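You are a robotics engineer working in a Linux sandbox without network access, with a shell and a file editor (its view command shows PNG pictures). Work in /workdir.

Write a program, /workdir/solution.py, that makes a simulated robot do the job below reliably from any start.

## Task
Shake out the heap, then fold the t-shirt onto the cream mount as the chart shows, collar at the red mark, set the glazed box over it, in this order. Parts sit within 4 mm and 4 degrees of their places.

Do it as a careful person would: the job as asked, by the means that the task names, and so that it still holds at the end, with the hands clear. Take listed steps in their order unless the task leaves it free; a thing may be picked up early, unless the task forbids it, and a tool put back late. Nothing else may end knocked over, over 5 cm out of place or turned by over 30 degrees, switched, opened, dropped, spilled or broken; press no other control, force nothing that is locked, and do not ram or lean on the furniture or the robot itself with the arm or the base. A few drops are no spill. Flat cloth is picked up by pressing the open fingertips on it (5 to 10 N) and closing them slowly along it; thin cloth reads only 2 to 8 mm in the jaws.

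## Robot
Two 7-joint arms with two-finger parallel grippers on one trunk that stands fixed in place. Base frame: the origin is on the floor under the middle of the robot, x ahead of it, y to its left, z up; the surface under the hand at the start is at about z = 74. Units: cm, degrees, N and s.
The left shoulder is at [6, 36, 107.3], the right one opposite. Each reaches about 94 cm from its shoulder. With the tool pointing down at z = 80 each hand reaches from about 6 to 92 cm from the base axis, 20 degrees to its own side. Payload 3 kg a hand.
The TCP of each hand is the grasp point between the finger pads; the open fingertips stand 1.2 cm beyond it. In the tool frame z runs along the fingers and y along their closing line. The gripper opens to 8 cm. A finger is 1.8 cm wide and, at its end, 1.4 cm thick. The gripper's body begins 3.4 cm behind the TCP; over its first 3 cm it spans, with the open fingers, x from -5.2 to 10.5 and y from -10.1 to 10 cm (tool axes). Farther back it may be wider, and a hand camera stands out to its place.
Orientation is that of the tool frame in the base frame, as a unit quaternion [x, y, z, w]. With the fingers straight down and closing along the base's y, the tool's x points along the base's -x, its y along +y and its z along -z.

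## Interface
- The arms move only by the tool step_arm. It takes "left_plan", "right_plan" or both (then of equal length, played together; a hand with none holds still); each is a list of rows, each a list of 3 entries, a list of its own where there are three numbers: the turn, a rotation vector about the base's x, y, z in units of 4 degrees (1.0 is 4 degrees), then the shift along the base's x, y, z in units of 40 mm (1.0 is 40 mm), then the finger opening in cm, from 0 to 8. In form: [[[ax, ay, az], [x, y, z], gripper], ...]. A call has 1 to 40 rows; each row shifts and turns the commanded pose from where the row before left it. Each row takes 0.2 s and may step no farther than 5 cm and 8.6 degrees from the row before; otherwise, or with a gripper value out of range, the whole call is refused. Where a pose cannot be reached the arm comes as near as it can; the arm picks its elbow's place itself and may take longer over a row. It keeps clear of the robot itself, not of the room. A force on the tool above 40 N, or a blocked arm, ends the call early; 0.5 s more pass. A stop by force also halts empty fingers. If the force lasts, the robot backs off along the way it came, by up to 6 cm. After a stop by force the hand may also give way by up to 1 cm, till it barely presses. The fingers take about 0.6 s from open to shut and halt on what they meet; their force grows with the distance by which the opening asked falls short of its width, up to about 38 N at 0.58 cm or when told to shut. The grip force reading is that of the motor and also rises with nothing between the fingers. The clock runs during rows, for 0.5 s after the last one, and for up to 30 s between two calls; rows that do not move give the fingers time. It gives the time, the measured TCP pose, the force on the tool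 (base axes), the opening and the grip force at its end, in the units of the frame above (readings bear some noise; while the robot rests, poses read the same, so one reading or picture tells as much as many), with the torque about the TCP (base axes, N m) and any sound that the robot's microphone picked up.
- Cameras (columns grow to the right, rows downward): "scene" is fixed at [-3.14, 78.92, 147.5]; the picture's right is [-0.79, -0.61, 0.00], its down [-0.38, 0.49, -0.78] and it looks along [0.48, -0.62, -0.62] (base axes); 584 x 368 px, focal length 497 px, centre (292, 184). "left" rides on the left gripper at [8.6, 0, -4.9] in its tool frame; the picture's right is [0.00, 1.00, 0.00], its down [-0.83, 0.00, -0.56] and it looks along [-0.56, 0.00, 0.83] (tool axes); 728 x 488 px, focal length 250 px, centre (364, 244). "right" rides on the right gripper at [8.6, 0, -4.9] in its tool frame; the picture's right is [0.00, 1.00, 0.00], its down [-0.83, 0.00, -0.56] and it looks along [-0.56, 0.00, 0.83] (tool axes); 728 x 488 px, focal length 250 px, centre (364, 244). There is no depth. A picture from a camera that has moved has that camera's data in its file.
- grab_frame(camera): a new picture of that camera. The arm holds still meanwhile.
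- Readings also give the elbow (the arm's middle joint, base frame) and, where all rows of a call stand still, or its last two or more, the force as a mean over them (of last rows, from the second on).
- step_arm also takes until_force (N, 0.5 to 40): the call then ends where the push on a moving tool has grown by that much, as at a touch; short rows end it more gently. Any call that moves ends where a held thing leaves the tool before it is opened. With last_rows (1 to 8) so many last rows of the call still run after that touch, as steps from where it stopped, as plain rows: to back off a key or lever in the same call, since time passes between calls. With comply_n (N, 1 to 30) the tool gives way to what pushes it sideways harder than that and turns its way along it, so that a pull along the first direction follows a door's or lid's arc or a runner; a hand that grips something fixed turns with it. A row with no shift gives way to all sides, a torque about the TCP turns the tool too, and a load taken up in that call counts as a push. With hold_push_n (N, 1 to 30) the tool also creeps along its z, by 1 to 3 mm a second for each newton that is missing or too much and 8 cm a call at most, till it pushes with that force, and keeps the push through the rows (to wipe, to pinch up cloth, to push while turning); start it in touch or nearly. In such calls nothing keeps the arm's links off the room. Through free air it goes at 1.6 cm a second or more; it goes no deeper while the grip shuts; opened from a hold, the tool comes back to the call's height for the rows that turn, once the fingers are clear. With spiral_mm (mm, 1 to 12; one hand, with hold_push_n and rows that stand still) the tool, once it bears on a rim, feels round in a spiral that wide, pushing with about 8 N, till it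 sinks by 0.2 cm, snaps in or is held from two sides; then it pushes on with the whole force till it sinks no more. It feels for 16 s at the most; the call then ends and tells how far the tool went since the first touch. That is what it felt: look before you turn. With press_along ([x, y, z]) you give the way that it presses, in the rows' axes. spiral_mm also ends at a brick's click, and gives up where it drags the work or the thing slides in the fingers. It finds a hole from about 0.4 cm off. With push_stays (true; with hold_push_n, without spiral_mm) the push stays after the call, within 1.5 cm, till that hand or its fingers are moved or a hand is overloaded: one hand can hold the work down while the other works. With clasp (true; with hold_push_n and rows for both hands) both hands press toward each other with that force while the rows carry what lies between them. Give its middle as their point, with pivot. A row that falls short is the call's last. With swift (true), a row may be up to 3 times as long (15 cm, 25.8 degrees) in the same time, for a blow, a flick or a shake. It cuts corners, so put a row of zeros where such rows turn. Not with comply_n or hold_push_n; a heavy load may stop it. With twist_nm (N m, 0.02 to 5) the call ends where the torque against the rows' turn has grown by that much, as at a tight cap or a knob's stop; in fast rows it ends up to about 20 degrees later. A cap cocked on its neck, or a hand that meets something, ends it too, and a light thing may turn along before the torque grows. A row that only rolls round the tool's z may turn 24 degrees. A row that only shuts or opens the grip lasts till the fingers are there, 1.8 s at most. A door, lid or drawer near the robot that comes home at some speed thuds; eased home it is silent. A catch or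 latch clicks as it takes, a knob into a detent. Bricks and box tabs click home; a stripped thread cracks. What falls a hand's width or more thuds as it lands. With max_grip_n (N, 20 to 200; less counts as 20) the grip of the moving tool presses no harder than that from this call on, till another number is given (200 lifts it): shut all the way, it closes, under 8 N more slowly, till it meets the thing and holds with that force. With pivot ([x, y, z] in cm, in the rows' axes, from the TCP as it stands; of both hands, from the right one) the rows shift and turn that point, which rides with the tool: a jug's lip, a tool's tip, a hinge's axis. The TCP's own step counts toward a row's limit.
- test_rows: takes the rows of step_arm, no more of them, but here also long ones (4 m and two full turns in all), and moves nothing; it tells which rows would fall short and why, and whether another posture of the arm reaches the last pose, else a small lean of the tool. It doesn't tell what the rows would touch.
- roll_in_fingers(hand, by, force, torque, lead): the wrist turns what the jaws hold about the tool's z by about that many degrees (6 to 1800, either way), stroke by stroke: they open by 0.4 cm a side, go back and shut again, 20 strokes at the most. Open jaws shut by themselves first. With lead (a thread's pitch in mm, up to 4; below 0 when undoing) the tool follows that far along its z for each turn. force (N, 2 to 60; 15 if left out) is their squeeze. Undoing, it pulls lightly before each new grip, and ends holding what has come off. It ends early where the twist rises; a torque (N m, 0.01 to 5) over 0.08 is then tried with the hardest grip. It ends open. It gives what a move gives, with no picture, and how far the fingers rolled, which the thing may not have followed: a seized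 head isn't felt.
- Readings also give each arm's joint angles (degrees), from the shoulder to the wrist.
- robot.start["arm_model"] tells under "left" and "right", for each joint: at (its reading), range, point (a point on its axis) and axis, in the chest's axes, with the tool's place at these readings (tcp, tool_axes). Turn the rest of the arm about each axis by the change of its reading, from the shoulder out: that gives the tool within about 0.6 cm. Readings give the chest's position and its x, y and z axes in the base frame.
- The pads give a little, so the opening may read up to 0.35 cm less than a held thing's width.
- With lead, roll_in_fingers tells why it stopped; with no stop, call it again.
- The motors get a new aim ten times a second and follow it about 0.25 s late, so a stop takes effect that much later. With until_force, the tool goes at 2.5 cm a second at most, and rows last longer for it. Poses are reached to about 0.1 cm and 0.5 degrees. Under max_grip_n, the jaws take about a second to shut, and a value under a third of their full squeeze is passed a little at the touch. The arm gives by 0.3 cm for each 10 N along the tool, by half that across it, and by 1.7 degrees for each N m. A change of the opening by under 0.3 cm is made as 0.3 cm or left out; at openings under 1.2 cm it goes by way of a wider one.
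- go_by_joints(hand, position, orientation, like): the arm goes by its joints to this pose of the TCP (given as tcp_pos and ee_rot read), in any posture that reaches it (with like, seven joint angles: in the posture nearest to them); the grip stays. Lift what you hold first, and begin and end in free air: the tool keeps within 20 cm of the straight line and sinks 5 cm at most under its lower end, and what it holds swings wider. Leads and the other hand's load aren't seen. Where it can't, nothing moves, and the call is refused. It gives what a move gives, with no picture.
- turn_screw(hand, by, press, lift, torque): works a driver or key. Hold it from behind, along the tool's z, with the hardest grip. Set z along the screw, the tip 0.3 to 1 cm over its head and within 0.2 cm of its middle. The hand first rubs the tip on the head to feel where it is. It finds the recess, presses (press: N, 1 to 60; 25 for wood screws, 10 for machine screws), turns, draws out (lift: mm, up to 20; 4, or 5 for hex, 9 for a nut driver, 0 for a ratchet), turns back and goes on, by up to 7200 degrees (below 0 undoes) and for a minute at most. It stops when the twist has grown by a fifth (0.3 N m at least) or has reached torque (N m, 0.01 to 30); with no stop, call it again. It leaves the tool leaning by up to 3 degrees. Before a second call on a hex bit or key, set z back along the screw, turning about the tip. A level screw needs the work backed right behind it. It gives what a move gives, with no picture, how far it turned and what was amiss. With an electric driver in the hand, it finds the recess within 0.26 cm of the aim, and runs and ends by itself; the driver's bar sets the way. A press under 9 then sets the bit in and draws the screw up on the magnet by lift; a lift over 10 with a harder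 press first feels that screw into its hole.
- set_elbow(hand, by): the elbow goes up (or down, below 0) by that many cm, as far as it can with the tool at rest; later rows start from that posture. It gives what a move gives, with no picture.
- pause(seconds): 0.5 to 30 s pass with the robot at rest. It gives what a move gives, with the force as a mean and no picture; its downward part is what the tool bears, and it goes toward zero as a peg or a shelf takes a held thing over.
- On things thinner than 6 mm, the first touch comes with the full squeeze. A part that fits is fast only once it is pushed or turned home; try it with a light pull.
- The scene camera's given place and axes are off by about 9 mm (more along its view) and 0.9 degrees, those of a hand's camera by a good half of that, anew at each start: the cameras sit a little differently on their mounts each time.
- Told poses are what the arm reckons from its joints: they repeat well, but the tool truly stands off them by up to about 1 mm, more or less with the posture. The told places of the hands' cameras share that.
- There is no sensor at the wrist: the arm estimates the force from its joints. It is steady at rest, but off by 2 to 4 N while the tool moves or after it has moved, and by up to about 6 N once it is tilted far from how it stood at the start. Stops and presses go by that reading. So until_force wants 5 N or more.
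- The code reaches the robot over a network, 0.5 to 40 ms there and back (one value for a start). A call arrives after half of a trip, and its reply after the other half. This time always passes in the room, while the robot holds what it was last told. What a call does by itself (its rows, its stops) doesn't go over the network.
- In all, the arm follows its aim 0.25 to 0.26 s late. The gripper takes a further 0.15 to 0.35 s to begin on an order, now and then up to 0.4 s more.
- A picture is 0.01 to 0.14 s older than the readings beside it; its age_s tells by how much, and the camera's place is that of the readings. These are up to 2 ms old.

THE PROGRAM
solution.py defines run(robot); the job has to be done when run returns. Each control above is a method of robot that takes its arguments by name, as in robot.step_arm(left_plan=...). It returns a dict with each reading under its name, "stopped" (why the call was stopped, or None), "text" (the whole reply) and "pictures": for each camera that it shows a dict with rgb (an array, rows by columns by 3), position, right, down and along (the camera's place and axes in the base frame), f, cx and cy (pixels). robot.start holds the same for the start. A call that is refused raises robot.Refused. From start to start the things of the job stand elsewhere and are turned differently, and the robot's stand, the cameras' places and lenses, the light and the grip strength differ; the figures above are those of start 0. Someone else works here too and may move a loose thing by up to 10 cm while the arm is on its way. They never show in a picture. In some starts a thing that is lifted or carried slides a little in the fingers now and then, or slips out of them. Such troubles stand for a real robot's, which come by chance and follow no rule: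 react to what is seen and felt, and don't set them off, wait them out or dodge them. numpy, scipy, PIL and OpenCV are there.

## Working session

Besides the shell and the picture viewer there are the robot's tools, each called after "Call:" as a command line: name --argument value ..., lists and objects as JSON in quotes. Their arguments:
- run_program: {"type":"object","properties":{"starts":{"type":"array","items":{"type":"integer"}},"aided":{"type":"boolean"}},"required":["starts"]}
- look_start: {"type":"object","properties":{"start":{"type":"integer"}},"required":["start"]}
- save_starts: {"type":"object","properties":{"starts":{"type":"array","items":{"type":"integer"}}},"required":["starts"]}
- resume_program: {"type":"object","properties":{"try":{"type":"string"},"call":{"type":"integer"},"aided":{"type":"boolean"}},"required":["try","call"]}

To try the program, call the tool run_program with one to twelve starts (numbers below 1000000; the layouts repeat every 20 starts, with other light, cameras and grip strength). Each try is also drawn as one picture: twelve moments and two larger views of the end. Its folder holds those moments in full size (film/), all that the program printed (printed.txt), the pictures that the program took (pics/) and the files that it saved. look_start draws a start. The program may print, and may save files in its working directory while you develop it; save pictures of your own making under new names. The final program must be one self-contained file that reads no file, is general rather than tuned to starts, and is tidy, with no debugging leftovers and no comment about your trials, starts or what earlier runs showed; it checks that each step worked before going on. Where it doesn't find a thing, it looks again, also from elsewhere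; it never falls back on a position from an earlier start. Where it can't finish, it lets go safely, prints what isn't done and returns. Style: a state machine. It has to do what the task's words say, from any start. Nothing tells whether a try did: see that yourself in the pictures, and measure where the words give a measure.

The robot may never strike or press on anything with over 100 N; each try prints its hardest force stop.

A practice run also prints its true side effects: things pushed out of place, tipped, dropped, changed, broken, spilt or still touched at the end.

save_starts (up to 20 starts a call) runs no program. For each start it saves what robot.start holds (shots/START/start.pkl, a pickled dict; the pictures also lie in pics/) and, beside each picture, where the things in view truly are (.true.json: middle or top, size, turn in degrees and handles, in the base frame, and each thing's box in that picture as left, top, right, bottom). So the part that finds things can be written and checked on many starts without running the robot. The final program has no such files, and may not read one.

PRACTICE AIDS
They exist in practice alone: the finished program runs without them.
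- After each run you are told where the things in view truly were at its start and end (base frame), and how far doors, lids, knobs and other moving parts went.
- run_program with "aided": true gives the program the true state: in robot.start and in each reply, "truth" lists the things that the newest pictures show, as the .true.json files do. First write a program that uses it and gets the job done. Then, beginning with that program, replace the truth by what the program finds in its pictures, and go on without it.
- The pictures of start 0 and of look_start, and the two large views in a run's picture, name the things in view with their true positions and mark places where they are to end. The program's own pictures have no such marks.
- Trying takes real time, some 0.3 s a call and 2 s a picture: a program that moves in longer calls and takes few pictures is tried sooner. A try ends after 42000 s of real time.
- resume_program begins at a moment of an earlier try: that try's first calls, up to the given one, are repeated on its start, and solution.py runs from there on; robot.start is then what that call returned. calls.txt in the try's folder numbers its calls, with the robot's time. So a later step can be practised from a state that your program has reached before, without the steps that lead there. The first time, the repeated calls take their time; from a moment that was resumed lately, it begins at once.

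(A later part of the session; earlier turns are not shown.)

Call:
run_program --starts '[0,1,6,8,2,9,11,4,13,12,16,23]' --aided true

```text
start 0: the program ran to its end; ended at 64 s after 48 calls; force stops 1, the hardest at 54 N; side effects: ks tee is still touched; picture: runs/006_start0/film.png
truly, at the start (base frame, cm): baby t-shirt middle [45.0, 25.0, 77.1], its own corners (two of the hem, then the upper outer ends) [[41.8, 22.7, 74.1], [40.0, 29.7, 74.1], [41.1, 31.1, 74.1], [51.4, 20.1, 74.1]], the middle of its top edge [45.3, 29.2, 77.8], 21% lying open; glazed box middle [49.3, -11.6, 77.5], turned -11.0 degrees; cream mount middle [44.0, 58.5, 75.0], turned -90.0 degrees; folding chart middle [68.3, 25.2, 87.3], turned -90.0 degrees; box frame back middle [44.0, 58.5, 74.4], turned -90.0 degrees
truly, at the end (base frame, cm): baby t-shirt middle [48.2, 7.5, 105.0], its own corners (two of the hem, then the upper outer ends) [[49.2, -6.3, 88.7], [45.7, 18.4, 90.1], [49.1, 22.0, 112.5], [49.4, -4.6, 112.3]], the middle of its top edge [48.8, 15.0, 112.2], 16% lying open; glazed box middle [71.6, -15.2, 77.5], turned -90.0 degrees; folding chart middle [68.3, 25.2, 87.3], turned -90.0 degrees
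p 0.42 grip 38
   [979] corners [[41.4, -2.3, 74.8], [40.2, 4.6, 74.1], [40.5, 15.7, 74.1], [44.8, 10.2, 74.1]] neck [42.1, 21.6, 81.4] open 0.24 top 86.8
t=35.6 hang | r [40.02, 24.35, 122.74] F [-1.8, -0.6, -1.2] gap 0.42 grip 38
   [1128] corners [[40.4, 22.4, 120.6], [40.7, 21.9, 104.5], [38.2, 27.0, 88.6], [40.7, 24.3, 101.4]] neck [40.6, 33.6, 95.7] open 0.14 top 124.5
t=38.0 shaken | r [39.98, 24.41, 122.75] F [0.1, 0.4, -0.6] gap 0.42 grip 38
   [1203] corners [[40.3, 22.5, 120.6], [40.8, 21.6, 104.2], [39.8, 25.5, 88.0], [41.6, 22.8, 101.2]] neck [41.8, 33.2, 95.1] open 0.13 top 124.5
   length 35.0
t=41.5 trailed | r [40.01, -9.53, 78.69] F [-0.8, -1.2, -0.3] gap 0.42 grip 38
   [1370] corners [[40.3, -12.3, 78.0], [41.5, 3.5, 74.2], [39.7, 24.0, 74.1], [43.3, 7.0, 74.1]] neck [41.3, 22.3, 76.7] open 0.38 top 80.0
corner 2
t=43.2 above | l [39.82, 21.66, 76.1] F [0.6, 0.0, 0.9] gap 5.04 grip 0
t=46.2 pinched B | l [39.98, 21.61, 75.9] F [-1.1, -1.4, 7.1] gap 0.84 grip 27
   [1674] corners [[40.4, -12.3, 78.0], [41.5, 3.5, 74.2], [40.0, 23.8, 75.1], [43.3, 7.0, 74.1]] neck [40.3, 22.1, 75.5] open 0.35 top 80.1
t=48.3 spread 32.2 | l [48.84, 22.63, 111.76] F [1.7, -2.0, -0.4] gap 0.82 grip 26 | r [49.06, -9.68, 112.05] F [-1.8, -0.1, 0.8] gap 0.42 grip 38
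   [1884] corners [[49.4, -12.5, 111.4], [48.2, 5.1, 95.9], [49.0, 24.8, 111.0], [50.0, 8.7, 96.5]] neck [49.2, 23.1, 111.4] open 0.18 top 113.4
t=50.6 shaken | l [48.86, 22.62, 111.76] F [0.0, -1.1, -0.8] gap 0.82 grip 26 | r [48.98, -9.68, 111.93] F [-1.0, -0.3, -1.4] gap 0.42 grip 38
   [2095] corners [[49.3, -12.5, 111.2], [48.5, 5.1, 95.7], [49.0, 24.8, 111.0], [51.3, 8.6, 96.2]] neck [49.2, 23.1, 111.4] open 0.18 top 113.3
   drop 16.299999999999997
t=53.4 laid | l [37.56, 22.63, 76.75] F [-0.2, -1.8, 0.8] gap 0.82 grip 26 | r [37.67, -9.76, 76.97] F [0.1, 0.4, 1.0] gap 0.42 grip 38
t=56.3 let go
   [2535] corners [[37.8, -12.2, 75.4], [51.7, 5.0, 74.2], [37.8, 24.8, 76.0], [52.9, 9.0, 74.5]] neck [38.0, 23.2, 76.4] open 0.45 top 77.6
t=58.2 above | r [50.37, 9.15, 76.06] F [-0.8, 0.8, 0.0] gap 5.00 grip 0
t=62.2 pinched B | r [50.52, 9.09, 75.61] F [-0.7, -0.9, 7.9] gap 0.34 grip 38
   [2959] corners [[40.3, -12.1, 75.3], [52.0, 7.2, 74.1], [37.8, 24.8, 76.0], [52.8, 9.0, 74.9]] neck [38.0, 23.2, 76.4] open 0.42 top 77.6
   stopped: stopped in row 8 (left hand): the force on the tool passed its limit at 54 N (the readings are from after the stop); the commanded pose is now the measured one

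start 1: the program ran to its end; ended at 66 s after 50 calls; force stops 0; side effects: none; picture: runs/006_start1/film.png
truly, at the start (base frame, cm): baby t-shirt middle [44.9, 26.0, 77.2], its own corners (two of the hem, then the upper outer ends) [[49.8, 29.3, 74.2], [45.7, 28.4, 74.2], [36.9, 31.5, 74.5], [48.1, 17.3, 74.1]], the middle of its top edge [36.6, 21.5, 75.0], 24% lying open; glazed box middle [43.1, -3.3, 77.5], turned -22.0 degrees; cream mount middle [44.0, 58.5, 75.0], turned -90.0 degrees; box frame back middle [44.0, 58.5, 74.4], turned -90.0 degrees; folding chart middle [72.2, 22.3, 87.3], turned -93.0 degrees
truly, at the end (base frame, cm): baby t-shirt middle [38.2, 8.7, 75.2], its own corners (two of the hem, then the upper outer ends) [[52.5, 6.5, 74.2], [40.5, 22.5, 74.2], [35.4, 23.9, 75.5], [34.7, -10.8, 74.9]], the middle of its top edge [41.1, 5.5, 74.2], 48% lying open; glazed box middle [71.5, -15.0, 77.5], turned -90.0 degrees; folding chart middle [72.2, 22.3, 87.3], turned -93.0 degrees; cream mount middle [44.0, 58.5, 75.0], turned -90.0 degrees; box frame back middle [44.0, 58.5, 74.4], turned -90.0 degrees
open 0.23 top 81.8
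t=38.8 hang | r [39.81, 24.41, 122.67] F [2.1, -1.9, -0.6] gap 0.52 grip 22
   [1029] corners [[30.9, 25.5, 100.9], [44.3, 29.6, 88.1], [36.5, 31.1, 89.9], [40.3, 22.9, 120.7]] neck [32.8, 27.8, 109.0] open 0.16 top 123.6
t=40.4 shaken | r [39.86, 24.36, 122.64] F [0.5, -1.0, 0.3] gap 0.52 grip 22
   [1099] corners [[33.0, 23.9, 100.1], [45.4, 25.7, 87.6], [39.1, 25.5, 89.5], [40.4, 22.9, 120.7]] neck [34.6, 26.1, 108.2] open 0.14 top 123.5
   length 35.400000000000006
t=43.9 trailed | r [39.84, -9.97, 78.62] F [-0.3, -0.2, -0.4] gap 0.52 grip 21
   [1246] corners [[36.9, 2.8, 74.2], [45.6, 18.8, 74.2], [40.3, 20.9, 74.1], [40.4, -12.3, 77.8]] neck [38.3, 2.0, 75.2] open 0.36 top 79.4
corner 2
t=45.8 above | l [40.39, 18.35, 76.07] F [-0.2, -0.6, 1.3] gap 5.00 grip 0
t=49.3 pinched B | l [40.45, 18.33, 75.86] F [0.8, -0.9, 7.1] gap 0.72 grip 12
   [1596] corners [[36.9, 2.8, 74.1], [44.3, 18.6, 74.2], [40.3, 21.0, 74.3], [40.4, -12.3, 77.9]] neck [38.3, 2.0, 75.2] open 0.35 top 79.3
t=51.5 spread 29.4 | l [48.84, 21.26, 111.81] F [-1.0, -0.8, 0.1] gap 0.72 grip 11 | r [49.04, -8.22, 112.02] F [-0.6, -0.3, 0.4] gap 0.52 grip 21
   [1746] corners [[48.4, 6.5, 93.9], [49.7, 23.8, 105.4], [49.0, 23.9, 110.2], [49.6, -10.5, 111.2]] neck [48.5, 5.3, 102.7] open 0.23 top 112.6
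t=53.9 shaken | l [48.93, 21.24, 111.78] F [-1.3, 0.0, -0.4] gap 0.72 grip 11 | r [49.0, -8.26, 111.93] F [0.6, -0.3, 0.0] gap 0.52 grip 22
   [1932] corners [[50.1, 6.3, 93.2], [49.4, 23.7, 105.2], [49.2, 23.9, 110.2], [49.6, -10.5, 111.1]] neck [48.5, 5.3, 102.4] open 0.22 top 112.6
   drop 18.799999999999997
t=56.6 laid | l [35.08, 21.25, 76.77] F [0.1, -0.5, 1.5] gap 0.68 grip 12 | r [35.14, -8.26, 76.91] F [1.0, -0.6, 0.6] gap 0.52 grip 22
t=59.7 let go
   [2258] corners [[52.5, 6.5, 74.2], [40.5, 22.5, 74.2], [35.4, 23.9, 75.5], [34.7, -10.8, 74.9]] neck [41.1, 5.5, 74.2] open 0.48 top 77.7
   OFF left 10.01 10.6 [40.1 20.  76.1] [36.3, -2.7, -11.4, 159.6, -3.0, 25.2, -61.0] 
   OFF right 7.92 0.5 [50.   6.9 76.1] [63.5, 31.9, -19.7, 112.8, 16.9, 37.6, 42.4] 
t=63.1 above | l [39.83, 20.1, 86.11] F [1.1, 0.0, 0.9] gap 5.00 grip 0 | r [50.1, 6.85, 84.02] F [-0.2, -1.8, 0.7] gap 5.00 grip 0
t=65.9 pinched BB | l [39.8, 20.13, 84.9] F [-0.8, -1.2, -0.1] gap 0.00 grip 17 | r [50.12, 6.84, 82.95] F [0.7, -1.8, 2.1] gap 0.00 grip 17
   [2281] corners [[52.5, 6.5, 74.2], [40.5, 22.5, 74.2], [35.4, 23.9, 75.5], [34.7, -10.8, 74.9]] neck [41.1, 5.5, 74.2] open 0.48 top 77.7

start 6: the program ran to its end; ended at 93 s after 66 calls; force stops 0; side effects: none; picture: runs/006_start6/film.png
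truly, at the start (base frame, cm): baby t-shirt middle [45.1, 24.0, 77.2], its own corners (two of the hem, then the upper outer ends) [[40.2, 20.8, 74.2], [44.3, 21.6, 74.2], [53.1, 18.6, 74.5], [41.9, 32.8, 74.1]], the middle of its top edge [53.4, 28.6, 75.0], 24% lying open; glazed box middle [42.6, -6.3, 77.5], turned 58.0 degrees; cream mount middle [44.0, 58.5, 75.0], turned -90.0 degrees; box frame back middle [44.0, 58.5, 74.4], turned -90.0 degrees
truly, at the end (base frame, cm): baby t-shirt middle [37.7, 7.3, 74.5], its own corners (two of the hem, then the upper outer ends) [[24.2, 19.5, 75.2], [22.1, -0.3, 75.6], [48.8, -6.6, 75.4], [43.7, 26.1, 74.2]], the middle of its top edge [52.8, 7.6, 74.2], 85% lying open; glazed box middle [71.4, -14.7, 77.5], turned 90.0 degrees; folding chart middle [72.5, 25.0, 87.3], turned -89.0 degrees; cream mount middle [44.0, 58.5, 75.0], turned -90.0 degrees; box frame back middle [44.0, 58.5, 74.4], turned -90.0 degrees
rip 25 | r [48.94, -9.5, 112.0] F [-0.6, 0.2, -0.1] gap 0.45 grip 25
   [2031] corners [[47.2, 21.9, 92.8], [48.4, -2.4, 91.2], [48.7, -11.6, 112.1], [49.4, 25.4, 110.6]] neck [47.9, 7.3, 103.2] open 0.17 top 114.2
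   drop 20.799999999999997
t=57.7 laid | l [33.21, 22.48, 76.82] F [1.3, -1.7, 0.1] gap 0.54 grip 24 | r [33.14, -9.5, 76.91] F [-0.6, -0.5, -0.5] gap 0.45 grip 24
t=60.7 let go
   [2405] corners [[49.5, 22.4, 74.2], [50.9, -2.8, 75.0], [32.4, -11.6, 75.0], [33.6, 25.4, 74.1]] neck [39.3, 7.5, 74.6] open 0.65 top 77.1
t=63.5 above | l [47.93, 20.46, 75.9] F [1.2, -1.1, 1.1] gap 4.98 grip 0 | r [48.95, -1.26, 76.08] F [-0.6, -1.9, 0.2] gap 4.95 grip 0
t=72.4 pinched BB | l [48.03, 20.38, 75.47] F [0.4, -2.0, 7.2] gap 0.75 grip 3 | r [49.07, -1.12, 75.51] F [0.2, 2.1, 7.0] gap 0.39 grip 8
   [2914] corners [[49.7, 21.5, 75.1], [50.1, -1.9, 75.1], [33.0, -11.7, 74.6], [33.7, 25.9, 74.1]] neck [40.2, 7.2, 74.7] open 0.58 top 77.0
t=75.0 spread 21.5 | l [50.84, 17.4, 119.73] F [-0.7, -1.5, -0.3] gap 0.42 grip 25 | r [50.87, -4.42, 119.65] F [-0.2, -0.9, -0.7] gap 0.36 grip 7
   [3059] corners [[50.9, 19.5, 119.6], [50.7, -3.3, 119.3], [57.0, -5.9, 93.3], [52.0, 20.7, 94.3]] neck [49.5, 6.7, 88.2] open 0.15 top 120.4
t=76.7 shaken | l [50.9, 17.34, 119.76] F [0.8, -2.6, 0.7] gap 0.42 grip 24 | r [50.87, -4.41, 119.61] F [1.1, 1.3, -0.5] gap 0.36 grip 7
   [3114] corners [[51.0, 19.5, 119.6], [50.7, -3.3, 119.3], [56.6, -6.0, 93.0], [54.1, 20.0, 94.1]] neck [49.6, 6.7, 88.0] open 0.14 top 120.4
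   drop 32.0
t=82.2 laid | l [23.91, 17.42, 76.71] F [-0.3, -1.2, 1.0] gap 0.39 grip 24 | r [23.84, -4.46, 76.62] F [1.7, 1.0, 0.7] gap 0.36 grip 8
   OFF right 0.53 0.6 [ 38.   -7.5 106. ] [18.0, -10.7, 18.0, 130.3, 14.5, 77.4, 29.6] 
t=85.7 let go
   [3237] corners [[24.2, 19.5, 75.2], [22.1, -0.3, 75.6], [48.8, -6.6, 75.4], [43.7, 26.1, 74.2]] neck [52.8, 7.6, 74.2] open 0.85 top 76.3
   OFF left 13.24 5.4 [41.  23.8 76.1] [52.0, -10.9, -33.9, 159.1, -6.7, 35.0, 21.6] 
   OFF right 16.99 6.6 [26.6 17.8 76.1] [30.6, 12.1, 30.4, 131.3, -0.5, 41.1, 63.8] 
t=90.2 above | l [40.1, 23.1, 89.29] F [0.2, -0.5, 0.9] gap 3.99 grip 0 | r [30.03, 9.93, 90.74] F [-1.3, -0.5, -1.1] gap 3.96 grip 0
t=92.8 pinched AA | l [40.01, 23.1, 88.16] F [1.1, -0.8, 0.8] gap 0.00 grip 18 | r [29.95, 9.86, 89.07] F [0.1, 0.4, 0.8] gap 0.00 grip 17
   [3258] corners [[24.2, 19.5, 75.2], [22.1, -0.3, 75.6], [48.8, -6.6, 75.4], [43.7, 26.1, 74.2]] neck [52.8, 7.6, 74.2] open 0.85 top 76.3

start 8: the program ran to its end; ended at 86 s after 48 calls; force stops 0; side effects: ks tee is still touched; picture: runs/006_start8/film.png
truly, at the start (base frame, cm): baby t-shirt middle [55.1, 35.0, 77.1], its own corners (two of the hem, then the upper outer ends) [[58.2, 37.3, 74.1], [60.0, 30.3, 74.1], [58.9, 28.9, 74.1], [48.6, 39.9, 74.1]], the middle of its top edge [54.7, 30.8, 77.8], 21% lying open; glazed box middle [52.3, 9.5, 77.5], turned -157.0 degrees; cream mount middle [54.0, 68.5, 75.0], turned -90.0 degrees; folding chart middle [82.7, 35.8, 87.3], turned -91.0 degrees; box frame back middle [54.0, 68.5, 74.4], turned -90.0 degrees
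truly, at the end (base frame, cm): baby t-shirt middle [60.4, -19.8, 97.3], its own corners (two of the hem, then the upper outer ends) [[68.6, -20.5, 92.8], [59.2, -36.7, 90.0], [61.7, -25.7, 81.0], [59.6, -4.7, 114.7]], the middle of its top edge [63.5, -16.7, 97.7], 26% lying open; glazed box middle [81.5, -5.0, 77.5], turned -90.0 degrees; folding chart middle [82.7, 35.8, 87.3], turned -91.0 degrees
ap 6.99 grip 0
t=37.5 pinched E | r [53.53, 11.09, 75.5] F [-0.1, -0.9, 6.8] gap 0.78 grip 10
   [1288] corners [[54.4, 9.5, 75.4], [53.3, 11.0, 74.1], [51.6, 11.8, 76.1], [48.8, 25.8, 74.1]] neck [47.1, 17.2, 82.3] open 0.15 top 86.5
t=40.6 hang | r [50.02, 27.98, 122.59] F [-0.3, -3.0, 1.4] gap 0.74 grip 10
   [1490] corners [[50.1, 26.5, 121.5], [49.7, 29.0, 121.2], [43.8, 36.8, 100.2], [49.9, 28.8, 99.8]] neck [53.0, 35.6, 93.9] open 0.12 top 124.7
t=43.0 shaken | r [50.06, 28.05, 122.53] F [0.0, -2.1, 2.1] gap 0.74 grip 10
   [1616] corners [[50.2, 26.6, 121.4], [49.8, 29.1, 121.2], [45.4, 37.1, 99.8], [50.8, 29.5, 99.5]] neck [53.4, 36.4, 93.6] open 0.11 top 124.7
   length 23.5
t=46.3 trailed | r [50.04, 5.61, 78.58] F [0.1, -1.5, 0.5] gap 0.74 grip 9
   [1794] corners [[50.2, 3.8, 78.5], [49.7, 5.7, 76.9], [44.9, 31.2, 77.6], [52.2, 25.3, 74.1]] neck [54.2, 34.6, 74.8] open 0.31 top 80.6
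corner 2
t=48.1 above | l [45.97, 29.59, 76.07] F [-0.1, 0.2, 0.0] gap 7.03 grip 0
t=57.1 pinched E | l [46.1, 29.68, 75.64] F [0.1, 1.6, 7.1] gap 0.70 grip 8
   [2596] corners [[50.2, 3.8, 78.6], [49.7, 5.7, 76.9], [44.0, 31.5, 78.4], [51.3, 24.7, 74.1]] neck [51.2, 33.6, 74.8] open 0.29 top 80.6
t=59.8 spread 25.6 | l [58.87, 22.75, 111.7] F [-0.4, 0.2, 0.4] gap 0.70 grip 7 | r [58.97, -2.85, 111.99] F [1.1, -1.2, 0.1] gap 0.74 grip 9
   [2790] corners [[59.1, -4.7, 111.9], [58.7, -2.8, 110.3], [58.0, 25.3, 114.4], [58.2, 5.7, 88.0]] neck [56.3, 21.9, 100.3] open 0.22 top 115.3
t=61.6 shaken | l [58.86, 22.77, 111.67] F [0.7, 0.1, -0.5] gap 0.70 grip 7 | r [58.95, -2.75, 112.1] F [1.7, -1.6, 0.9] gap 0.74 grip 9
   [2892] corners [[59.1, -4.6, 112.0], [58.7, -2.7, 110.4], [58.0, 25.3, 114.4], [59.2, 5.3, 87.8]] neck [56.6, 21.7, 99.9] open 0.21 top 115.3
   drop 24.200000000000003
t=65.1 laid | l [39.72, 22.72, 76.71] F [1.0, -0.6, -1.6] gap 0.70 grip 7 | r [39.76, -2.81, 77.0] F [2.3, -0.2, 1.0] gap 0.74 grip 9
t=72.2 let go
   [3214] corners [[38.5, -5.0, 74.9], [38.1, -2.2, 75.0], [38.8, 25.3, 79.5], [62.2, 5.5, 74.8]] neck [49.5, 22.3, 74.2] open 0.53 top 80.4
t=74.0 above | r [60.25, 6.07, 76.09] F [0.5, -1.3, 0.4] gap 6.99 grip 0
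t=83.5 pinched E | r [60.36, 6.06, 75.48] F [0.6, -1.0, 6.0] gap 0.55 grip 3
   [3516] corners [[38.7, -5.1, 74.9], [38.3, -2.1, 74.7], [38.8, 25.3, 79.5], [62.2, 5.8, 76.5]] neck [49.5, 20.8, 74.5] open 0.48 top 80.4
   stopped: stopped in row 8 (left hand): the held thing left the tool; the commanded pose is now the measured one

start 2: the program ran to its end; ended at 111 s after 82 calls; force stops 0; side effects: none; picture: runs/006_start2/film.png
truly, at the start (base frame, cm): baby t-shirt middle [49.9, 31.0, 77.2], its own corners (two of the hem, then the upper outer ends) [[54.8, 34.3, 74.2], [50.7, 33.4, 74.2], [41.9, 36.5, 74.5], [53.1, 22.3, 74.1]], the middle of its top edge [41.6, 26.5, 75.0], 24% lying open; glazed box middle [42.8, -3.1, 77.5], turned -12.0 degrees; cream mount middle [49.0, 63.5, 75.0], turned -90.0 degrees; box frame back middle [49.0, 63.5, 74.4], turned -90.0 degrees; folding chart middle [73.3, 26.8, 87.3], turned -89.0 degrees
truly, at the end (base frame, cm): baby t-shirt middle [42.7, 13.9, 74.4], its own corners (two of the hem, then the upper outer ends) [[27.2, 20.1, 75.2], [30.7, 10.1, 75.2], [50.8, -5.7, 74.6], [52.9, 25.6, 75.4]], the middle of its top edge [57.9, 14.5, 74.2], 84% lying open; glazed box middle [76.5, -10.2, 77.5], turned -90.0 degrees; folding chart middle [73.3, 26.8, 87.3], turned -89.0 degrees; cream mount middle [49.0, 63.5, 75.0], turned -90.0 degrees; box frame back middle [49.0, 63.5, 74.4], turned -90.0 degrees
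, 108.3] open 0.14 top 114.9
   drop 23.299999999999997
t=81.5 laid | l [36.93, 26.99, 76.98] F [1.0, -6.5, 1.9] gap 0.45 grip 35 | r [36.58, -6.86, 76.7] F [1.1, 5.1, -0.3] gap 0.38 grip 35
   OFF right 0.52 0.0 [ 43.  -4. 106.] [47.1, -0.1, -10.7, 119.0, 12.0, 77.6, 32.1] 
t=85.0 let go
   [3369] corners [[59.3, 19.6, 74.2], [51.8, -3.8, 75.0], [26.0, 0.5, 73.8], [35.6, 29.5, 74.3]] neck [40.7, 13.2, 75.3] open 0.68 top 77.9
t=87.6 above | l [57.58, 18.72, 76.1] F [-0.9, 1.3, 1.6] gap 7.00 grip 0 | r [50.9, -1.95, 76.07] F [1.2, 0.1, 0.4] gap 7.00 grip 0
t=97.1 pinched EE | l [57.61, 18.71, 75.37] F [-0.2, 1.0, 6.9] gap 0.49 grip 4 | r [50.96, -1.92, 75.39] F [1.1, -0.7, 5.7] gap 0.43 grip 5
   [3597] corners [[59.0, 19.8, 75.5], [50.8, -1.7, 75.8], [29.0, -2.7, 74.2], [37.9, 29.9, 74.2]] neck [41.5, 12.7, 75.4] open 0.59 top 77.8
t=100.2 spread 21.7 | l [55.92, 20.67, 119.73] F [0.3, -1.6, 0.9] gap 0.49 grip 4 | r [55.91, -0.9, 119.85] F [0.5, 1.6, 0.1] gap 0.29 grip 35
   [3664] corners [[56.1, 19.3, 120.1], [55.9, -0.4, 120.3], [57.8, -2.4, 93.0], [60.2, 22.8, 93.5]] neck [53.4, 13.4, 88.8] open 0.14 top 121.5
t=101.7 shaken | l [55.87, 20.72, 119.78] F [1.7, -1.8, 0.6] gap 0.49 grip 3 | r [55.92, -0.94, 119.85] F [-0.3, 2.6, -2.0] gap 0.29 grip 35
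   [3686] corners [[56.1, 19.3, 120.2], [55.9, -0.5, 120.3], [58.7, -2.1, 92.9], [60.7, 23.5, 93.7]] neck [55.1, 13.2, 88.7] open 0.13 top 121.5
   drop 31.299999999999997
t=105.3 laid | l [29.66, 20.77, 76.88] F [2.6, -2.9, 1.3] gap 0.49 grip 4 | r [29.78, -0.73, 76.8] F [0.5, 2.7, 1.0] gap 0.29 grip 35
   OFF right 29.22 91.5 [ 43.  -4. 106.] [52.9, 14.2, 2.5, 151.0, -2.4, 15.0, -32.2] 
   OFF left 30.28 91.5 [ 43.  24. 106.] [-14.9, 8.2, 31.0, 170.4, -57.1, 4.5, -16.8] 
t=106.8 let go
   [3750] corners [[28.7, 20.8, 78.0], [30.7, 10.1, 75.2], [50.8, -5.7, 74.6], [52.9, 25.6, 75.4]] neck [57.9, 14.5, 74.2] open 0.84 top 78.2
   OFF right 10.51 37.8 [31.1 19.2 76.1] [70.1, 21.8, -7.1, 131.3, 6.2, 27.2, 22.0] 
   OFF left 9.34 29.6 [50.3 23.2 76.1] [-22.7, 10.0, 38.3, 155.5, -19.7, 17.6, 2.4] 
t=108.9 above | l [43.44, 22.31, 82.36] F [0.7, 1.1, 0.3] gap 3.98 grip 0 | r [30.52, 10.87, 82.46] F [1.9, -0.2, -0.8] gap 3.98 grip 0
t=111.5 pinched AA | l [43.45, 22.27, 81.64] F [-0.2, 2.0, 0.3] gap 0.00 grip 27 | r [30.54, 10.83, 81.05] F [0.5, -1.3, 1.1] gap 0.00 grip 27
   [3776] corners [[27.2, 20.1, 75.2], [30.7, 10.1, 75.2], [50.8, -5.7, 74.6], [52.9, 25.6, 75.4]] neck [57.9, 14.5, 74.2] open 0.84 top 76.6

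start 9: the program ran to its end; ended at 87 s after 69 calls; force stops 0; side effects: none; picture: runs/006_start9/film.png
truly, at the start (base frame, cm): baby t-shirt middle [50.1, 29.0, 77.2], its own corners (two of the hem, then the upper outer ends) [[45.2, 25.8, 74.2], [49.3, 26.6, 74.2], [58.1, 23.6, 74.5], [46.9, 37.7, 74.1]], the middle of its top edge [58.4, 33.6, 75.0], 24% lying open; glazed box middle [48.0, -4.5, 77.5], turned -14.0 degrees; cream mount middle [49.0, 63.5, 75.0], turned -90.0 degrees; box frame back middle [49.0, 63.5, 74.4], turned -90.0 degrees; folding chart middle [74.9, 23.9, 87.3], turned -92.0 degrees
truly, at the end (base frame, cm): baby t-shirt middle [43.3, 8.1, 74.4], its own corners (two of the hem, then the upper outer ends) [[28.5, 21.1, 75.8], [30.3, -0.8, 76.0], [49.6, -11.9, 74.8], [53.1, 26.6, 74.4]], the middle of its top edge [58.6, 6.5, 74.3], 91% lying open; glazed box middle [76.5, -10.1, 77.5], turned -90.0 degrees; folding chart middle [74.9, 23.9, 87.3], turned -92.0 degrees; cream mount middle [49.0, 63.5, 75.0], turned -90.0 degrees; box frame back middle [49.0, 63.5, 74.4], turned -90.0 degrees
, 1.1] gap 0.75 grip 7
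   [2490] corners [[52.6, 14.6, 90.0], [53.7, -8.5, 95.5], [54.2, -4.7, 110.2], [53.9, 23.8, 110.3]] neck [52.8, 8.3, 100.6] open 0.19 top 112.4
   drop 22.0
t=64.0 laid | l [36.85, 24.48, 76.69] F [0.7, 1.6, -0.5] gap 0.31 grip 31 | r [36.96, -4.51, 76.92] F [0.2, 2.0, 0.0] gap 0.77 grip 6
t=67.0 let go
   [2838] corners [[55.2, 15.5, 74.7], [49.8, -8.5, 74.5], [37.3, -4.6, 75.6], [38.0, 24.4, 75.5]] neck [45.7, 8.2, 74.6] open 0.56 top 78.5
t=69.0 above | l [53.82, 14.73, 75.82] F [-1.1, 1.1, -0.7] gap 4.00 grip 0 | r [49.07, -7.3, 75.99] F [0.1, -0.5, 0.1] gap 3.96 grip 0
t=71.7 pinched AA | l [53.81, 14.59, 75.41] F [-0.6, -3.2, 6.3] gap 0.25 grip 28 | r [49.07, -7.08, 75.35] F [-0.4, 2.2, 8.2] gap 0.38 grip 26
   [3013] corners [[53.8, 14.6, 74.9], [48.7, -7.4, 75.1], [38.5, -4.5, 75.6], [38.5, 24.5, 75.2]] neck [47.5, 8.0, 74.6] open 0.53 top 78.5
t=73.8 spread 22.2 | l [56.05, 21.2, 119.61] F [1.0, -0.9, -2.0] gap 0.25 grip 27 | r [55.94, -1.36, 119.75] F [2.7, 2.8, -0.3] gap 0.36 grip 27
   [3109] corners [[56.1, 21.2, 119.0], [56.1, -1.9, 119.4], [59.4, -6.9, 95.2], [58.3, 22.4, 92.2]] neck [59.9, 6.2, 89.1] open 0.15 top 121.1
t=76.1 shaken | l [55.94, 21.24, 119.59] F [0.5, -1.0, -1.9] gap 0.25 grip 27 | r [55.99, -1.28, 119.61] F [0.4, 0.4, 0.7] gap 0.36 grip 26
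   [3146] corners [[56.0, 21.2, 119.0], [56.1, -1.8, 119.4], [57.8, -5.6, 94.7], [58.2, 21.7, 92.1]] neck [56.8, 6.3, 88.6] open 0.14 top 121.0
   drop 31.400000000000006
t=80.3 laid | l [29.59, 21.29, 76.69] F [-0.3, -0.9, -2.3] gap 0.25 grip 28 | r [29.52, -1.29, 76.67] F [0.0, 1.4, 0.6] gap 0.36 grip 26
   OFF right 29.34 91.6 [ 43.  -4. 106.] [66.5, 14.2, -8.9, 151.8, 7.4, 14.1, -39.2] 
   OFF left 29.99 91.3 [ 43.  24. 106.] [-7.5, 6.1, 25.3, 171.8, -50.0, 3.8, -22.0] 
t=82.5 let go
   [3245] corners [[28.5, 21.2, 75.7], [30.3, -0.8, 76.0], [49.6, -11.9, 74.8], [53.1, 26.6, 74.4]] neck [58.6, 6.5, 74.3] open 0.91 top 77.4
   stopped: stopped in row 5 (left hand): the arm was blocked (arm near the other arm); the commanded pose is now the measured one
t=83.9 above | l [39.4, 22.86, 81.38] F [0.5, 1.1, -2.1] gap 4.06 grip 0 | r [30.16, 8.67, 81.95] F [0.0, 0.8, 0.2] gap 3.96 grip 0
t=87.4 pinched AA | l [39.39, 22.73, 79.27] F [0.4, 0.6, -0.2] gap 0.00 grip 24 | r [30.22, 8.48, 79.34] F [0.0, -1.0, -0.8] gap 0.00 grip 22
   [3263] corners [[28.5, 21.1, 75.8], [30.3, -0.8, 76.0], [49.6, -11.9, 74.8], [53.1, 26.6, 74.4]] neck [58.6, 6.5, 74.3] open 0.91 top 77.4

start 11: the program ran to its end; ended at 81 s after 57 calls; force stops 1, the hardest at 40 N; side effects: ks tee is still touched; picture: runs/006_start11/film.png
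truly, at the start (base frame, cm): baby t-shirt middle [45.1, 30.0, 77.1], its own corners (two of the hem, then the upper outer ends) [[48.2, 32.3, 74.1], [50.0, 25.3, 74.1], [48.9, 23.9, 74.1], [38.6, 34.9, 74.1]], the middle of its top edge [44.7, 25.8, 77.8], 21% lying open; glazed box middle [47.6, -3.9, 77.5], turned 178.0 degrees; folding chart middle [73.1, 28.3, 87.3], turned -90.0 degrees; cream mount middle [44.0, 63.5, 75.0], turned -90.0 degrees; box frame back middle [44.0, 63.5, 74.4], turned -90.0 degrees
truly, at the end (base frame, cm): baby t-shirt middle [49.4, 8.7, 75.3], its own corners (two of the hem, then the upper outer ends) [[45.9, 4.1, 75.2], [42.5, -2.8, 74.8], [52.4, -6.8, 75.5], [53.8, 26.1, 76.2]], the middle of its top edge [56.1, 11.6, 74.3], 36% lying open; glazed box middle [71.6, -10.3, 77.5], turned 90.0 degrees; folding chart middle [73.1, 28.3, 87.3], turned -90.0 degrees; cream mount middle [44.0, 63.5, 75.0], turned -90.0 degrees; box frame back middle [44.0, 63.5, 74.4], turned -90.0 degrees
37 top 78.4
corner 3
t=55.2 above | l [34.24, 22.14, 76.06] F [2.1, -0.2, 2.0] gap 2.97 grip 0
t=59.2 pinched C | l [34.2, 22.15, 75.49] F [0.6, 0.0, 6.7] gap 0.29 grip 34
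   [2451] corners [[44.2, 4.0, 74.2], [41.1, -6.8, 75.8], [37.8, 6.0, 74.1], [33.3, 24.3, 74.1]] neck [42.3, 19.0, 75.5] open 0.37 top 78.4
t=62.6 spread 30.7 | l [48.96, 25.33, 111.85] F [-0.8, -1.6, 0.3] gap 0.24 grip 34 | r [49.03, -5.34, 111.99] F [0.4, -0.2, -1.2] gap 0.34 grip 34
   [2641] corners [[51.0, 7.3, 96.2], [50.1, -5.2, 108.9], [48.9, 0.0, 89.0], [51.4, 25.0, 109.5]] neck [47.1, 19.6, 96.0] open 0.19 top 111.7
t=64.4 shaken | l [48.95, 25.32, 111.94] F [0.1, -0.8, 0.1] gap 0.24 grip 34 | r [49.04, -5.35, 112.03] F [-0.5, -0.3, 0.4] gap 0.34 grip 34
   [2729] corners [[50.6, 7.2, 95.9], [50.1, -5.1, 108.9], [49.0, 0.1, 88.5], [51.4, 25.0, 109.6]] neck [46.8, 19.9, 95.8] open 0.18 top 111.8
   drop 23.5
t=67.4 laid | l [30.41, 25.29, 76.88] F [1.4, -1.1, 1.0] gap 0.24 grip 34 | r [30.5, -5.36, 76.99] F [0.9, 0.5, -0.5] gap 0.34 grip 34
t=70.2 let go
   [3033] corners [[44.0, 8.0, 75.5], [32.6, -5.2, 74.8], [50.9, 0.3, 74.4], [33.0, 25.3, 75.7]] neck [42.9, 20.2, 74.6] open 0.58 top 77.5
t=72.1 above | r [48.54, 2.03, 76.12] F [-0.3, 2.0, 0.5] gap 2.98 grip 0
t=75.9 pinched C | r [48.58, 2.05, 75.51] F [0.4, 0.3, 7.3] gap 0.21 grip 34
   [3180] corners [[44.7, 8.1, 75.5], [32.8, -5.2, 74.8], [50.0, 1.2, 74.1], [33.0, 25.3, 75.7]] neck [43.4, 19.8, 74.4] open 0.56 top 77.6
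   OFF right 36.78 34.8 [ 50.   -6.5 114. ] [70.1, 36.3, -26.6, 119.8, 30.7, 31.2, -34.1] 
   OFF left 39.91 0.0 [ 50.   26.5 114. ] [-9.6, 5.1, 18.4, 173.8, -49.1, 2.2, -32.3] 
t=77.2 spread 33.0 | l [30.48, 25.36, 79.21] F [1.0, -0.7, 0.5] gap 0.24 grip 34 | r [48.49, 2.0, 78.25] F [0.7, -0.3, -1.4] gap 0.21 grip 34
   [3210] corners [[44.2, 8.0, 77.6], [33.1, -4.8, 74.8], [49.2, 1.0, 75.9], [33.1, 25.3, 77.9]] neck [43.3, 19.6, 74.4] open 0.54 top 79.2
   OFF right 4.97 0.2 [48.5  2.  78.2] [72.9, 29.8, -30.4, 121.5, 25.5, 35.5, -30.6] 
t=78.1 shaken | l [30.48, 25.31, 79.19] F [0.7, -1.8, 1.2] gap 0.24 grip 34 | r [48.49, 1.99, 83.22] F [-0.7, 0.1, 0.3] gap 0.21 grip 34
   [3226] corners [[43.1, 7.9, 81.8], [35.4, -4.3, 74.8], [49.2, 1.0, 80.9], [33.1, 25.3, 78.0]] neck [42.9, 18.2, 74.3] open 0.48 top 83.2
   drop 4.909999999999997
   stopped: stopped in row 8 (right hand): the force on the tool passed its limit at 40 N (the readings are from after the stop); the commanded pose is now the measured one

start 4: the program ran to its end; ended at 121 s after 95 calls; force stops 2, the hardest at 52 N; side effects: none; picture: runs/006_start4/film.png
truly, at the start (base frame, cm): baby t-shirt middle [45.0, 25.0, 77.1], its own corners (two of the hem, then the upper outer ends) [[41.8, 22.7, 74.1], [40.0, 29.7, 74.1], [41.1, 31.1, 74.1], [51.4, 20.1, 74.1]], the middle of its top edge [45.3, 29.2, 77.8], 21% lying open; glazed box middle [43.8, -4.2, 77.5], turned 78.0 degrees; cream mount middle [44.0, 58.5, 75.0], turned -90.0 degrees; box frame back middle [44.0, 58.5, 74.4], turned -90.0 degrees; folding chart middle [71.5, 23.9, 87.3], turned -87.0 degrees
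truly, at the end (base frame, cm): baby t-shirt middle [35.5, 8.1, 74.8], its own corners (two of the hem, then the upper outer ends) [[19.9, 3.4, 68.6], [26.1, 18.6, 75.2], [45.7, 6.5, 77.2], [35.2, -3.5, 74.1]], the middle of its top edge [50.4, 7.5, 74.2], 52% lying open; glazed box middle [71.5, -14.9, 77.5], turned 90.0 degrees; folding chart middle [71.5, 23.9, 87.3], turned -87.0 degrees
16.81, 119.78] F [1.4, -6.8, 2.4] gap 0.19 grip 27 | r [50.77, -3.9, 119.84] F [-0.5, 8.1, 1.1] gap 0.31 grip 29
   [3443] corners [[50.6, -6.8, 118.6], [51.0, 13.8, 119.5], [53.1, 18.7, 92.5], [52.3, -4.0, 93.5]] neck [48.7, 6.5, 87.8] open 0.19 top 120.0
t=93.0 shaken | l [50.9, 16.89, 119.7] F [2.3, -6.2, -0.3] gap 0.19 grip 27 | r [50.75, -3.87, 119.81] F [0.9, 8.5, 2.3] gap 0.31 grip 30
   [3479] corners [[50.6, -6.8, 118.6], [51.2, 13.9, 119.5], [52.2, 18.4, 91.9], [51.7, -4.8, 93.3]] neck [48.4, 6.5, 87.6] open 0.2 top 120.0
   drop 32.400000000000006
t=97.7 laid | l [23.52, 16.95, 76.73] F [1.1, -8.6, 3.0] gap 0.19 grip 27 | r [23.61, -3.81, 76.96] F [1.1, 8.6, 3.2] gap 0.29 grip 29
t=101.5 let go
   [3607] corners [[23.0, -6.7, 74.8], [25.0, 9.6, 76.4], [43.1, 26.4, 74.8], [37.9, -4.6, 74.1]] neck [51.9, 7.1, 74.3] open 0.72 top 78.6
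t=104.8 above | l [41.28, 22.13, 75.86] F [0.8, -0.1, 3.5] gap 2.96 grip 0 | r [27.89, 7.14, 75.95] F [-0.2, 0.5, 2.4] gap 2.99 grip 0
t=109.2 pinched CC | l [41.33, 22.13, 75.5] F [0.9, 0.5, 6.3] gap 0.20 grip 26 | r [27.97, 7.1, 75.73] F [-0.2, 1.1, 7.5] gap 0.27 grip 29
   [3686] corners [[23.1, -6.5, 74.8], [24.2, 8.8, 75.6], [43.1, 24.5, 75.0], [37.9, -4.5, 74.1]] neck [51.7, 7.8, 74.7] open 0.69 top 77.5
t=113.2 folded | l [45.08, 3.45, 77.37] F [2.2, -0.2, 3.9] gap 0.19 grip 26 | r [26.87, 12.04, 77.58] F [2.1, 1.9, -1.0] gap 0.27 grip 29
   [3748] corners [[19.6, 3.4, 68.9], [25.7, 17.0, 76.0], [46.7, 6.0, 77.8], [35.2, -3.5, 74.1]] neck [50.7, 7.6, 74.2] open 0.5 top 79.1
   stopped: stopped in row 5 (left hand): the force on the tool passed its limit at 49 N (the readings are from after the stop) (hand on the other arm); the commanded pose is now the measured one
t=116.3 let go
   [3776] corners [[19.9, 3.4, 68.6], [26.1, 18.6, 75.2], [45.7, 6.5, 77.2], [35.2, -3.5, 74.1]] neck [50.4, 7.5, 74.2] open 0.52 top 78.1
   stopped: stopped in row 2 (left hand): the force on the tool passed its limit at 52 N (the readings are from after the stop) (hand on the other arm); the commanded pose is now the measured one
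t=117.2 above | r [28.24, 7.41, 88.78] F [0.4, 2.5, 2.5] gap 3.25 grip 0 | l [42.21, 7.01, 88.79] F [2.2, -1.4, 0.3] gap 3.88 grip 0
t=120.9 pinched CC | r [28.01, 7.97, 87.56] F [1.2, 1.1, 1.7] gap 0.00 grip 22 | l [42.1, 7.31, 88.0] F [1.1, 1.8, 2.0] gap 0.00 grip 20
   [3789] corners [[19.9, 3.4, 68.6], [26.1, 18.6, 75.2], [45.7, 6.5, 77.2], [35.2, -3.5, 74.1]] neck [50.4, 7.5, 74.2] open 0.52 top 78.1

start 13: the program ran to its end; ended at 106 s after 82 calls; force stops 0; side effects: none; picture: runs/006_start13/film.png
truly, at the start (base frame, cm): baby t-shirt middle [54.9, 26.0, 77.2], its own corners (two of the hem, then the upper outer ends) [[59.8, 29.2, 74.2], [55.7, 28.4, 74.2], [46.9, 31.4, 74.5], [58.1, 17.3, 74.1]], the middle of its top edge [46.6, 21.4, 75.0], 24% lying open; glazed box middle [53.2, -1.1, 77.5], turned 67.0 degrees; cream mount middle [54.0, 58.5, 75.0], turned -90.0 degrees; box frame back middle [54.0, 58.5, 74.4], turned -90.0 degrees; folding chart middle [81.9, 22.3, 87.3], turned -86.0 degrees
truly, at the end (base frame, cm): baby t-shirt middle [47.9, 6.7, 74.4], its own corners (two of the hem, then the upper outer ends) [[31.4, 17.8, 74.0], [31.3, -4.5, 71.6], [52.7, -8.2, 74.1], [54.1, 19.9, 74.2]], the middle of its top edge [63.2, 7.0, 74.5], 86% lying open; glazed box middle [81.5, -14.7, 77.5], turned 90.0 degrees; folding chart middle [81.9, 22.3, 87.3], turned -86.0 degrees; cream mount middle [54.0, 58.5, 75.0], turned -90.0 degrees; box frame back middle [54.0, 58.5, 74.4], turned -90.0 degrees
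[60.9, 18.6, 87.3], [59.0, -3.9, 90.1], [59.8, -9.6, 112.9], [60.1, 22.4, 112.8]] neck [61.4, 13.1, 116.0] open 0.16 top 117.1
   drop 26.92
t=76.7 laid | l [38.37, 23.16, 76.87] F [0.4, -16.9, 0.3] gap 0.47 grip 18 | r [38.39, -10.04, 77.15] F [0.8, 14.9, 1.4] gap 0.30 grip 21
   OFF left 0.53 0.7 [ 48.   20.5 106. ] [-55.9, -14.4, 69.1, 123.2, 17.1, 83.3, 5.3] 
t=80.1 let go
   [3319] corners [[63.4, 18.5, 74.2], [51.9, -3.3, 74.9], [32.5, 5.8, 75.0], [39.9, 23.5, 75.8]] neck [42.2, 20.1, 79.2] open 0.62 top 81.3
   OFF right 0.62 0.7 [51.5 -1.9 76.1] [19.9, 36.2, 14.8, 120.2, -19.2, 26.5, 32.5] 
t=83.1 above | l [62.06, 18.11, 76.08] F [-0.9, -0.5, -0.7] gap 4.01 grip 0 | r [51.72, -2.42, 76.18] F [0.6, -1.0, 1.5] gap 4.01 grip 0
t=87.1 pinched AA | l [62.09, 17.99, 75.46] F [-3.2, -1.2, 6.8] gap 0.27 grip 19 | r [51.73, -2.3, 75.46] F [0.7, 1.3, 6.8] gap 0.30 grip 19
   [3430] corners [[62.2, 17.9, 74.2], [51.9, -2.3, 74.9], [33.1, 4.9, 74.9], [41.3, 24.9, 76.1]] neck [44.1, 20.3, 76.7] open 0.64 top 79.7
t=90.2 spread 22.8 | l [60.98, 17.96, 119.64] F [-0.8, -1.2, -1.7] gap 0.27 grip 19 | r [60.94, -4.94, 119.54] F [-0.8, 1.6, 0.3] gap 0.29 grip 18
   [3504] corners [[61.0, 17.9, 118.4], [61.0, -4.6, 119.0], [56.5, -8.1, 92.7], [55.9, 20.1, 93.5]] neck [60.6, 8.1, 87.5] open 0.14 top 119.9
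t=92.1 shaken | l [60.95, 17.99, 119.74] F [0.2, -2.1, -0.6] gap 0.27 grip 18 | r [60.93, -4.97, 119.57] F [0.9, 1.3, 2.2] gap 0.29 grip 18
   [3534] corners [[61.0, 17.9, 118.4], [61.0, -4.7, 119.1], [56.3, -7.9, 92.3], [58.0, 21.3, 92.4]] neck [60.4, 7.5, 87.0] open 0.13 top 119.9
   drop 33.0
t=95.4 laid | l [32.86, 18.0, 76.64] F [-0.3, -1.7, -1.9] gap 0.27 grip 19 | r [32.95, -5.01, 76.54] F [1.4, 1.1, 0.3] gap 0.29 grip 18
t=99.7 let go
   [3639] corners [[31.4, 17.8, 74.0], [31.3, -4.5, 71.6], [52.7, -8.2, 74.1], [54.1, 19.9, 74.2]] neck [63.2, 7.0, 74.5] open 0.86 top 77.2
   OFF right 16.64 7.6 [33.9 16.3 76.1] [18.6, 19.4, 34.3, 124.0, -6.9, 44.3, 58.1] 
   OFF left 13.28 7.0 [51.6 17.4 76.1] [124.7, -30.4, -105.8, 135.4, -36.2, 47.4, 43.1] 
t=103.5 above | l [50.8, 18.67, 89.29] F [-0.1, 19.6, 5.5] gap 3.97 grip 0 | r [38.36, 8.29, 89.97] F [-1.0, -19.7, -3.5] gap 3.97 grip 0
t=106.3 pinched AA | l [50.67, 18.6, 87.95] F [0.2, 15.1, -0.3] gap 0.00 grip 15 | r [38.2, 8.42, 88.36] F [-1.8, -15.7, 1.1] gap 0.00 grip 15
   [3654] corners [[31.4, 17.8, 74.0], [31.3, -4.5, 71.6], [52.7, -8.2, 74.1], [54.1, 19.9, 74.2]] neck [63.2, 7.0, 74.5] open 0.86 top 77.2

start 12: the program ran to its end; ended at 37 s after 16 calls; force stops 0; side effects: none; picture: runs/006_start12/film.png
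truly, at the start (base frame, cm): baby t-shirt middle [50.1, 25.0, 77.1], its own corners (two of the hem, then the upper outer ends) [[53.2, 27.3, 74.1], [55.0, 20.3, 74.1], [53.9, 18.9, 74.1], [43.6, 29.9, 74.1]], the middle of its top edge [49.7, 20.8, 77.8], 21% lying open; glazed box middle [48.2, -10.9, 77.5], turned 93.0 degrees; cream mount middle [49.0, 58.5, 75.0], turned -90.0 degrees; box frame back middle [49.0, 58.5, 74.4], turned -90.0 degrees; folding chart middle [76.2, 19.3, 87.3], turned -87.0 degrees
truly, at the end (base frame, cm): baby t-shirt middle [74.1, 64.2, 77.3], its own corners (two of the hem, then the upper outer ends) [[74.5, 72.8, 78.4], [80.4, 65.9, 74.6], [79.6, 64.1, 74.5], [67.6, 70.2, 74.6]], the middle of its top edge [75.6, 59.5, 74.6], 22% lying open; glazed box middle [49.0, 52.3, 78.6], turned 90.0 degrees; cream mount middle [49.0, 58.5, 75.0], turned -90.0 degrees; box frame back middle [49.0, 58.5, 74.4], turned -90.0 degrees; card tray middle [77.1, 58.7, 76.7], turned 87.0 degrees
t=10.4 heap away
pause took 3.931840181350708
pause took 3.096752405166626
pause took 3.314757823944092
pause took 3.1252224445343018
t=21.8 box dragged | r [47.92, 16.82, 81.29] F [-0.6, -0.3, -0.8] gap 1.18 grip 20
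t=28.4 sled grip | l [47.79, 16.85, 81.15] F [-1.3, 1.6, 1.7] gap 1.18 grip 20
t=30.6 tilted | l [47.85, 13.59, 87.38] F [0.2, 1.0, -0.1] gap 1.18 grip 19
{'name': 'glazed box', 'centre': [47.9, 4.9, 80.7], 'size': [21.8, 24.8, 7.0], 'yaw': 90.0, 'tilt': 18, 'foot_top_z': [74.0, 87.4]}
   stopped: stopped in row 30 (left hand): the held thing left the tool; the commanded pose is now the measured one

start 16: the program ran to its end; ended at 41 s after 16 calls; force stops 0; side effects: none; picture: runs/006_start16/film.png
truly, at the start (base frame, cm): baby t-shirt middle [44.9, 36.0, 77.2], its own corners (two of the hem, then the upper outer ends) [[49.8, 39.2, 74.2], [45.7, 38.4, 74.2], [36.9, 41.4, 74.5], [48.1, 27.3, 74.1]], the middle of its top edge [36.6, 31.4, 75.0], 24% lying open; glazed box middle [47.3, 9.8, 77.5], turned 95.0 degrees; folding chart middle [73.1, 35.3, 87.3], turned -89.0 degrees
truly, at the end (base frame, cm): baby t-shirt middle [71.4, 75.2, 77.1], its own corners (two of the hem, then the upper outer ends) [[74.0, 82.7, 74.6], [73.1, 76.0, 77.4], [64.9, 77.9, 74.5], [80.9, 77.3, 75.2]], the middle of its top edge [69.6, 69.7, 75.7], 23% lying open; glazed box middle [43.9, 58.0, 78.4], turned 90.0 degrees; cream mount middle [44.0, 68.5, 75.0], turned -90.0 degrees; box frame back middle [44.0, 68.5, 74.4], turned -90.0 degrees; card tray middle [71.5, 72.6, 76.7], turned 97.0 degrees; folding chart middle [73.1, 35.3, 87.3], turned -89.0 degrees
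t=13.4 heap away
pause took 4.0329577922821045
pause took 3.3734257221221924
pause took 3.263486385345459
pause took 3.028435468673706
t=25.9 box dragged | r [42.93, 26.89, 81.3] F [0.5, 0.1, -0.3] gap 1.19 grip 24
t=32.8 sled grip | l [42.92, 26.95, 81.14] F [2.1, -0.9, -1.3] gap 1.19 grip 24
t=35.0 tilted | l [42.89, 24.59, 86.1] F [1.6, 1.4, -3.3] gap 1.19 grip 24
{'name': 'glazed box', 'centre': [42.8, 15.5, 80.0], 'size': [21.8, 24.8, 7.0], 'yaw': 90.0, 'tilt': 14, 'foot_top_z': [74.0, 86.1]}
   stopped: stopped in row 29 (left hand): the held thing left the tool; the commanded pose is now the measured one

start 23: the program ran to its end; ended at 50 s after 26 calls; force stops 0; side effects: none; picture: runs/006_start23/film.png
truly, at the start (base frame, cm): baby t-shirt middle [45.0, 25.0, 77.1], its own corners (two of the hem, then the upper outer ends) [[41.8, 22.7, 74.1], [40.0, 29.7, 74.1], [41.1, 31.1, 74.1], [51.4, 20.1, 74.1]], the middle of its top edge [45.3, 29.2, 77.8], 21% lying open; glazed box middle [43.7, 0.5, 77.5], turned -110.0 degrees; cream mount middle [44.0, 58.5, 75.0], turned -90.0 degrees; box frame back middle [44.0, 58.5, 74.4], turned -90.0 degrees; folding chart middle [71.1, 21.0, 87.3], turned -91.0 degrees; card tray middle [70.3, 62.4, 76.7], turned 85.0 degrees
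truly, at the end (base frame, cm): baby t-shirt middle [72.0, 67.3, 77.3], its own corners (two of the hem, then the upper outer ends) [[67.7, 66.1, 74.7], [65.5, 66.2, 74.6], [66.6, 69.1, 74.5], [78.6, 61.6, 74.5]], the middle of its top edge [71.9, 72.7, 75.2], 20% lying open; glazed box middle [44.0, 58.6, 78.7], turned -90.0 degrees; cream mount middle [44.0, 59.0, 75.0], turned -90.0 degrees; box frame back middle [44.0, 58.9, 74.4], turned -90.0 degrees; card tray middle [70.3, 62.4, 76.7], turned 85.0 degrees
t=10.5 heap away
pause took 3.9984517097473145
pause took 3.5023603439331055
pause took 3.4619147777557373
pause took 3.6246488094329834
t=24.2 box dragged | r [42.95, 16.77, 81.31] F [0.0, 0.5, 0.4] gap 1.18 grip 22
t=31.9 sled grip | l [43.1, 16.85, 81.14] F [0.2, 0.3, 0.3] gap 1.18 grip 22
t=34.0 tilted | l [43.13, 12.57, 88.58] F [-0.2, 1.0, -4.1] gap 1.18 grip 22
{'name': 'glazed box', 'centre': [43.1, 4.4, 81.4], 'size': [21.8, 24.8, 7.0], 'yaw': -90.0, 'tilt': 22, 'foot_top_z': [74.0, 88.7]}
t=40.6 before ramp | l [43.99, 59.39, 88.63] F [-0.4, -1.4, -3.3] gap 1.18 grip 22
{'name': 'glazed box', 'centre': [43.9, 51.3, 81.1], 'size': [21.8, 24.8, 7.0], 'yaw': -90.0, 'tilt': 21, 'foot_top_z': [74.0, 88.3]}
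t=43.4 on ramp | l [44.06, 64.73, 89.52] F [-0.8, -2.8, -2.4] gap 1.18 grip 23
{'name': 'glazed box', 'centre': [44.0, 56.6, 81.9], 'size': [21.8, 24.8, 7.0], 'yaw': -90.0, 'tilt': 21, 'foot_top_z': [74.8, 89.0]}
   OFF left 0.88 0.4 [44.  68.8 82.1] [-48.9, 18.3, 7.5, 136.7, -5.7, 25.0, -36.7] 
t=46.0 lowered | l [44.16, 68.84, 82.92] F [-2.9, -6.6, 18.2] gap 1.20 grip 22
{'name': 'glazed box', 'centre': [44.0, 58.6, 78.9], 'size': [21.8, 24.8, 7.0], 'yaw': -90.0, 'tilt': 0, 'foot_top_z': [75.4, 82.4]}
   OFF left 0.84 0.6 [ 47.   58.5 106. ] [-35.5, 7.0, 12.7, 111.1, -13.5, 94.5, -19.1] 
{'name': 'glazed box', 'centre': [44.0, 58.6, 78.7], 'size': [21.8, 24.8, 7.0], 'yaw': -90.0, 'tilt': 2, 'foot_top_z': [74.9, 82.5]} [44.  58.5 75. ]
```

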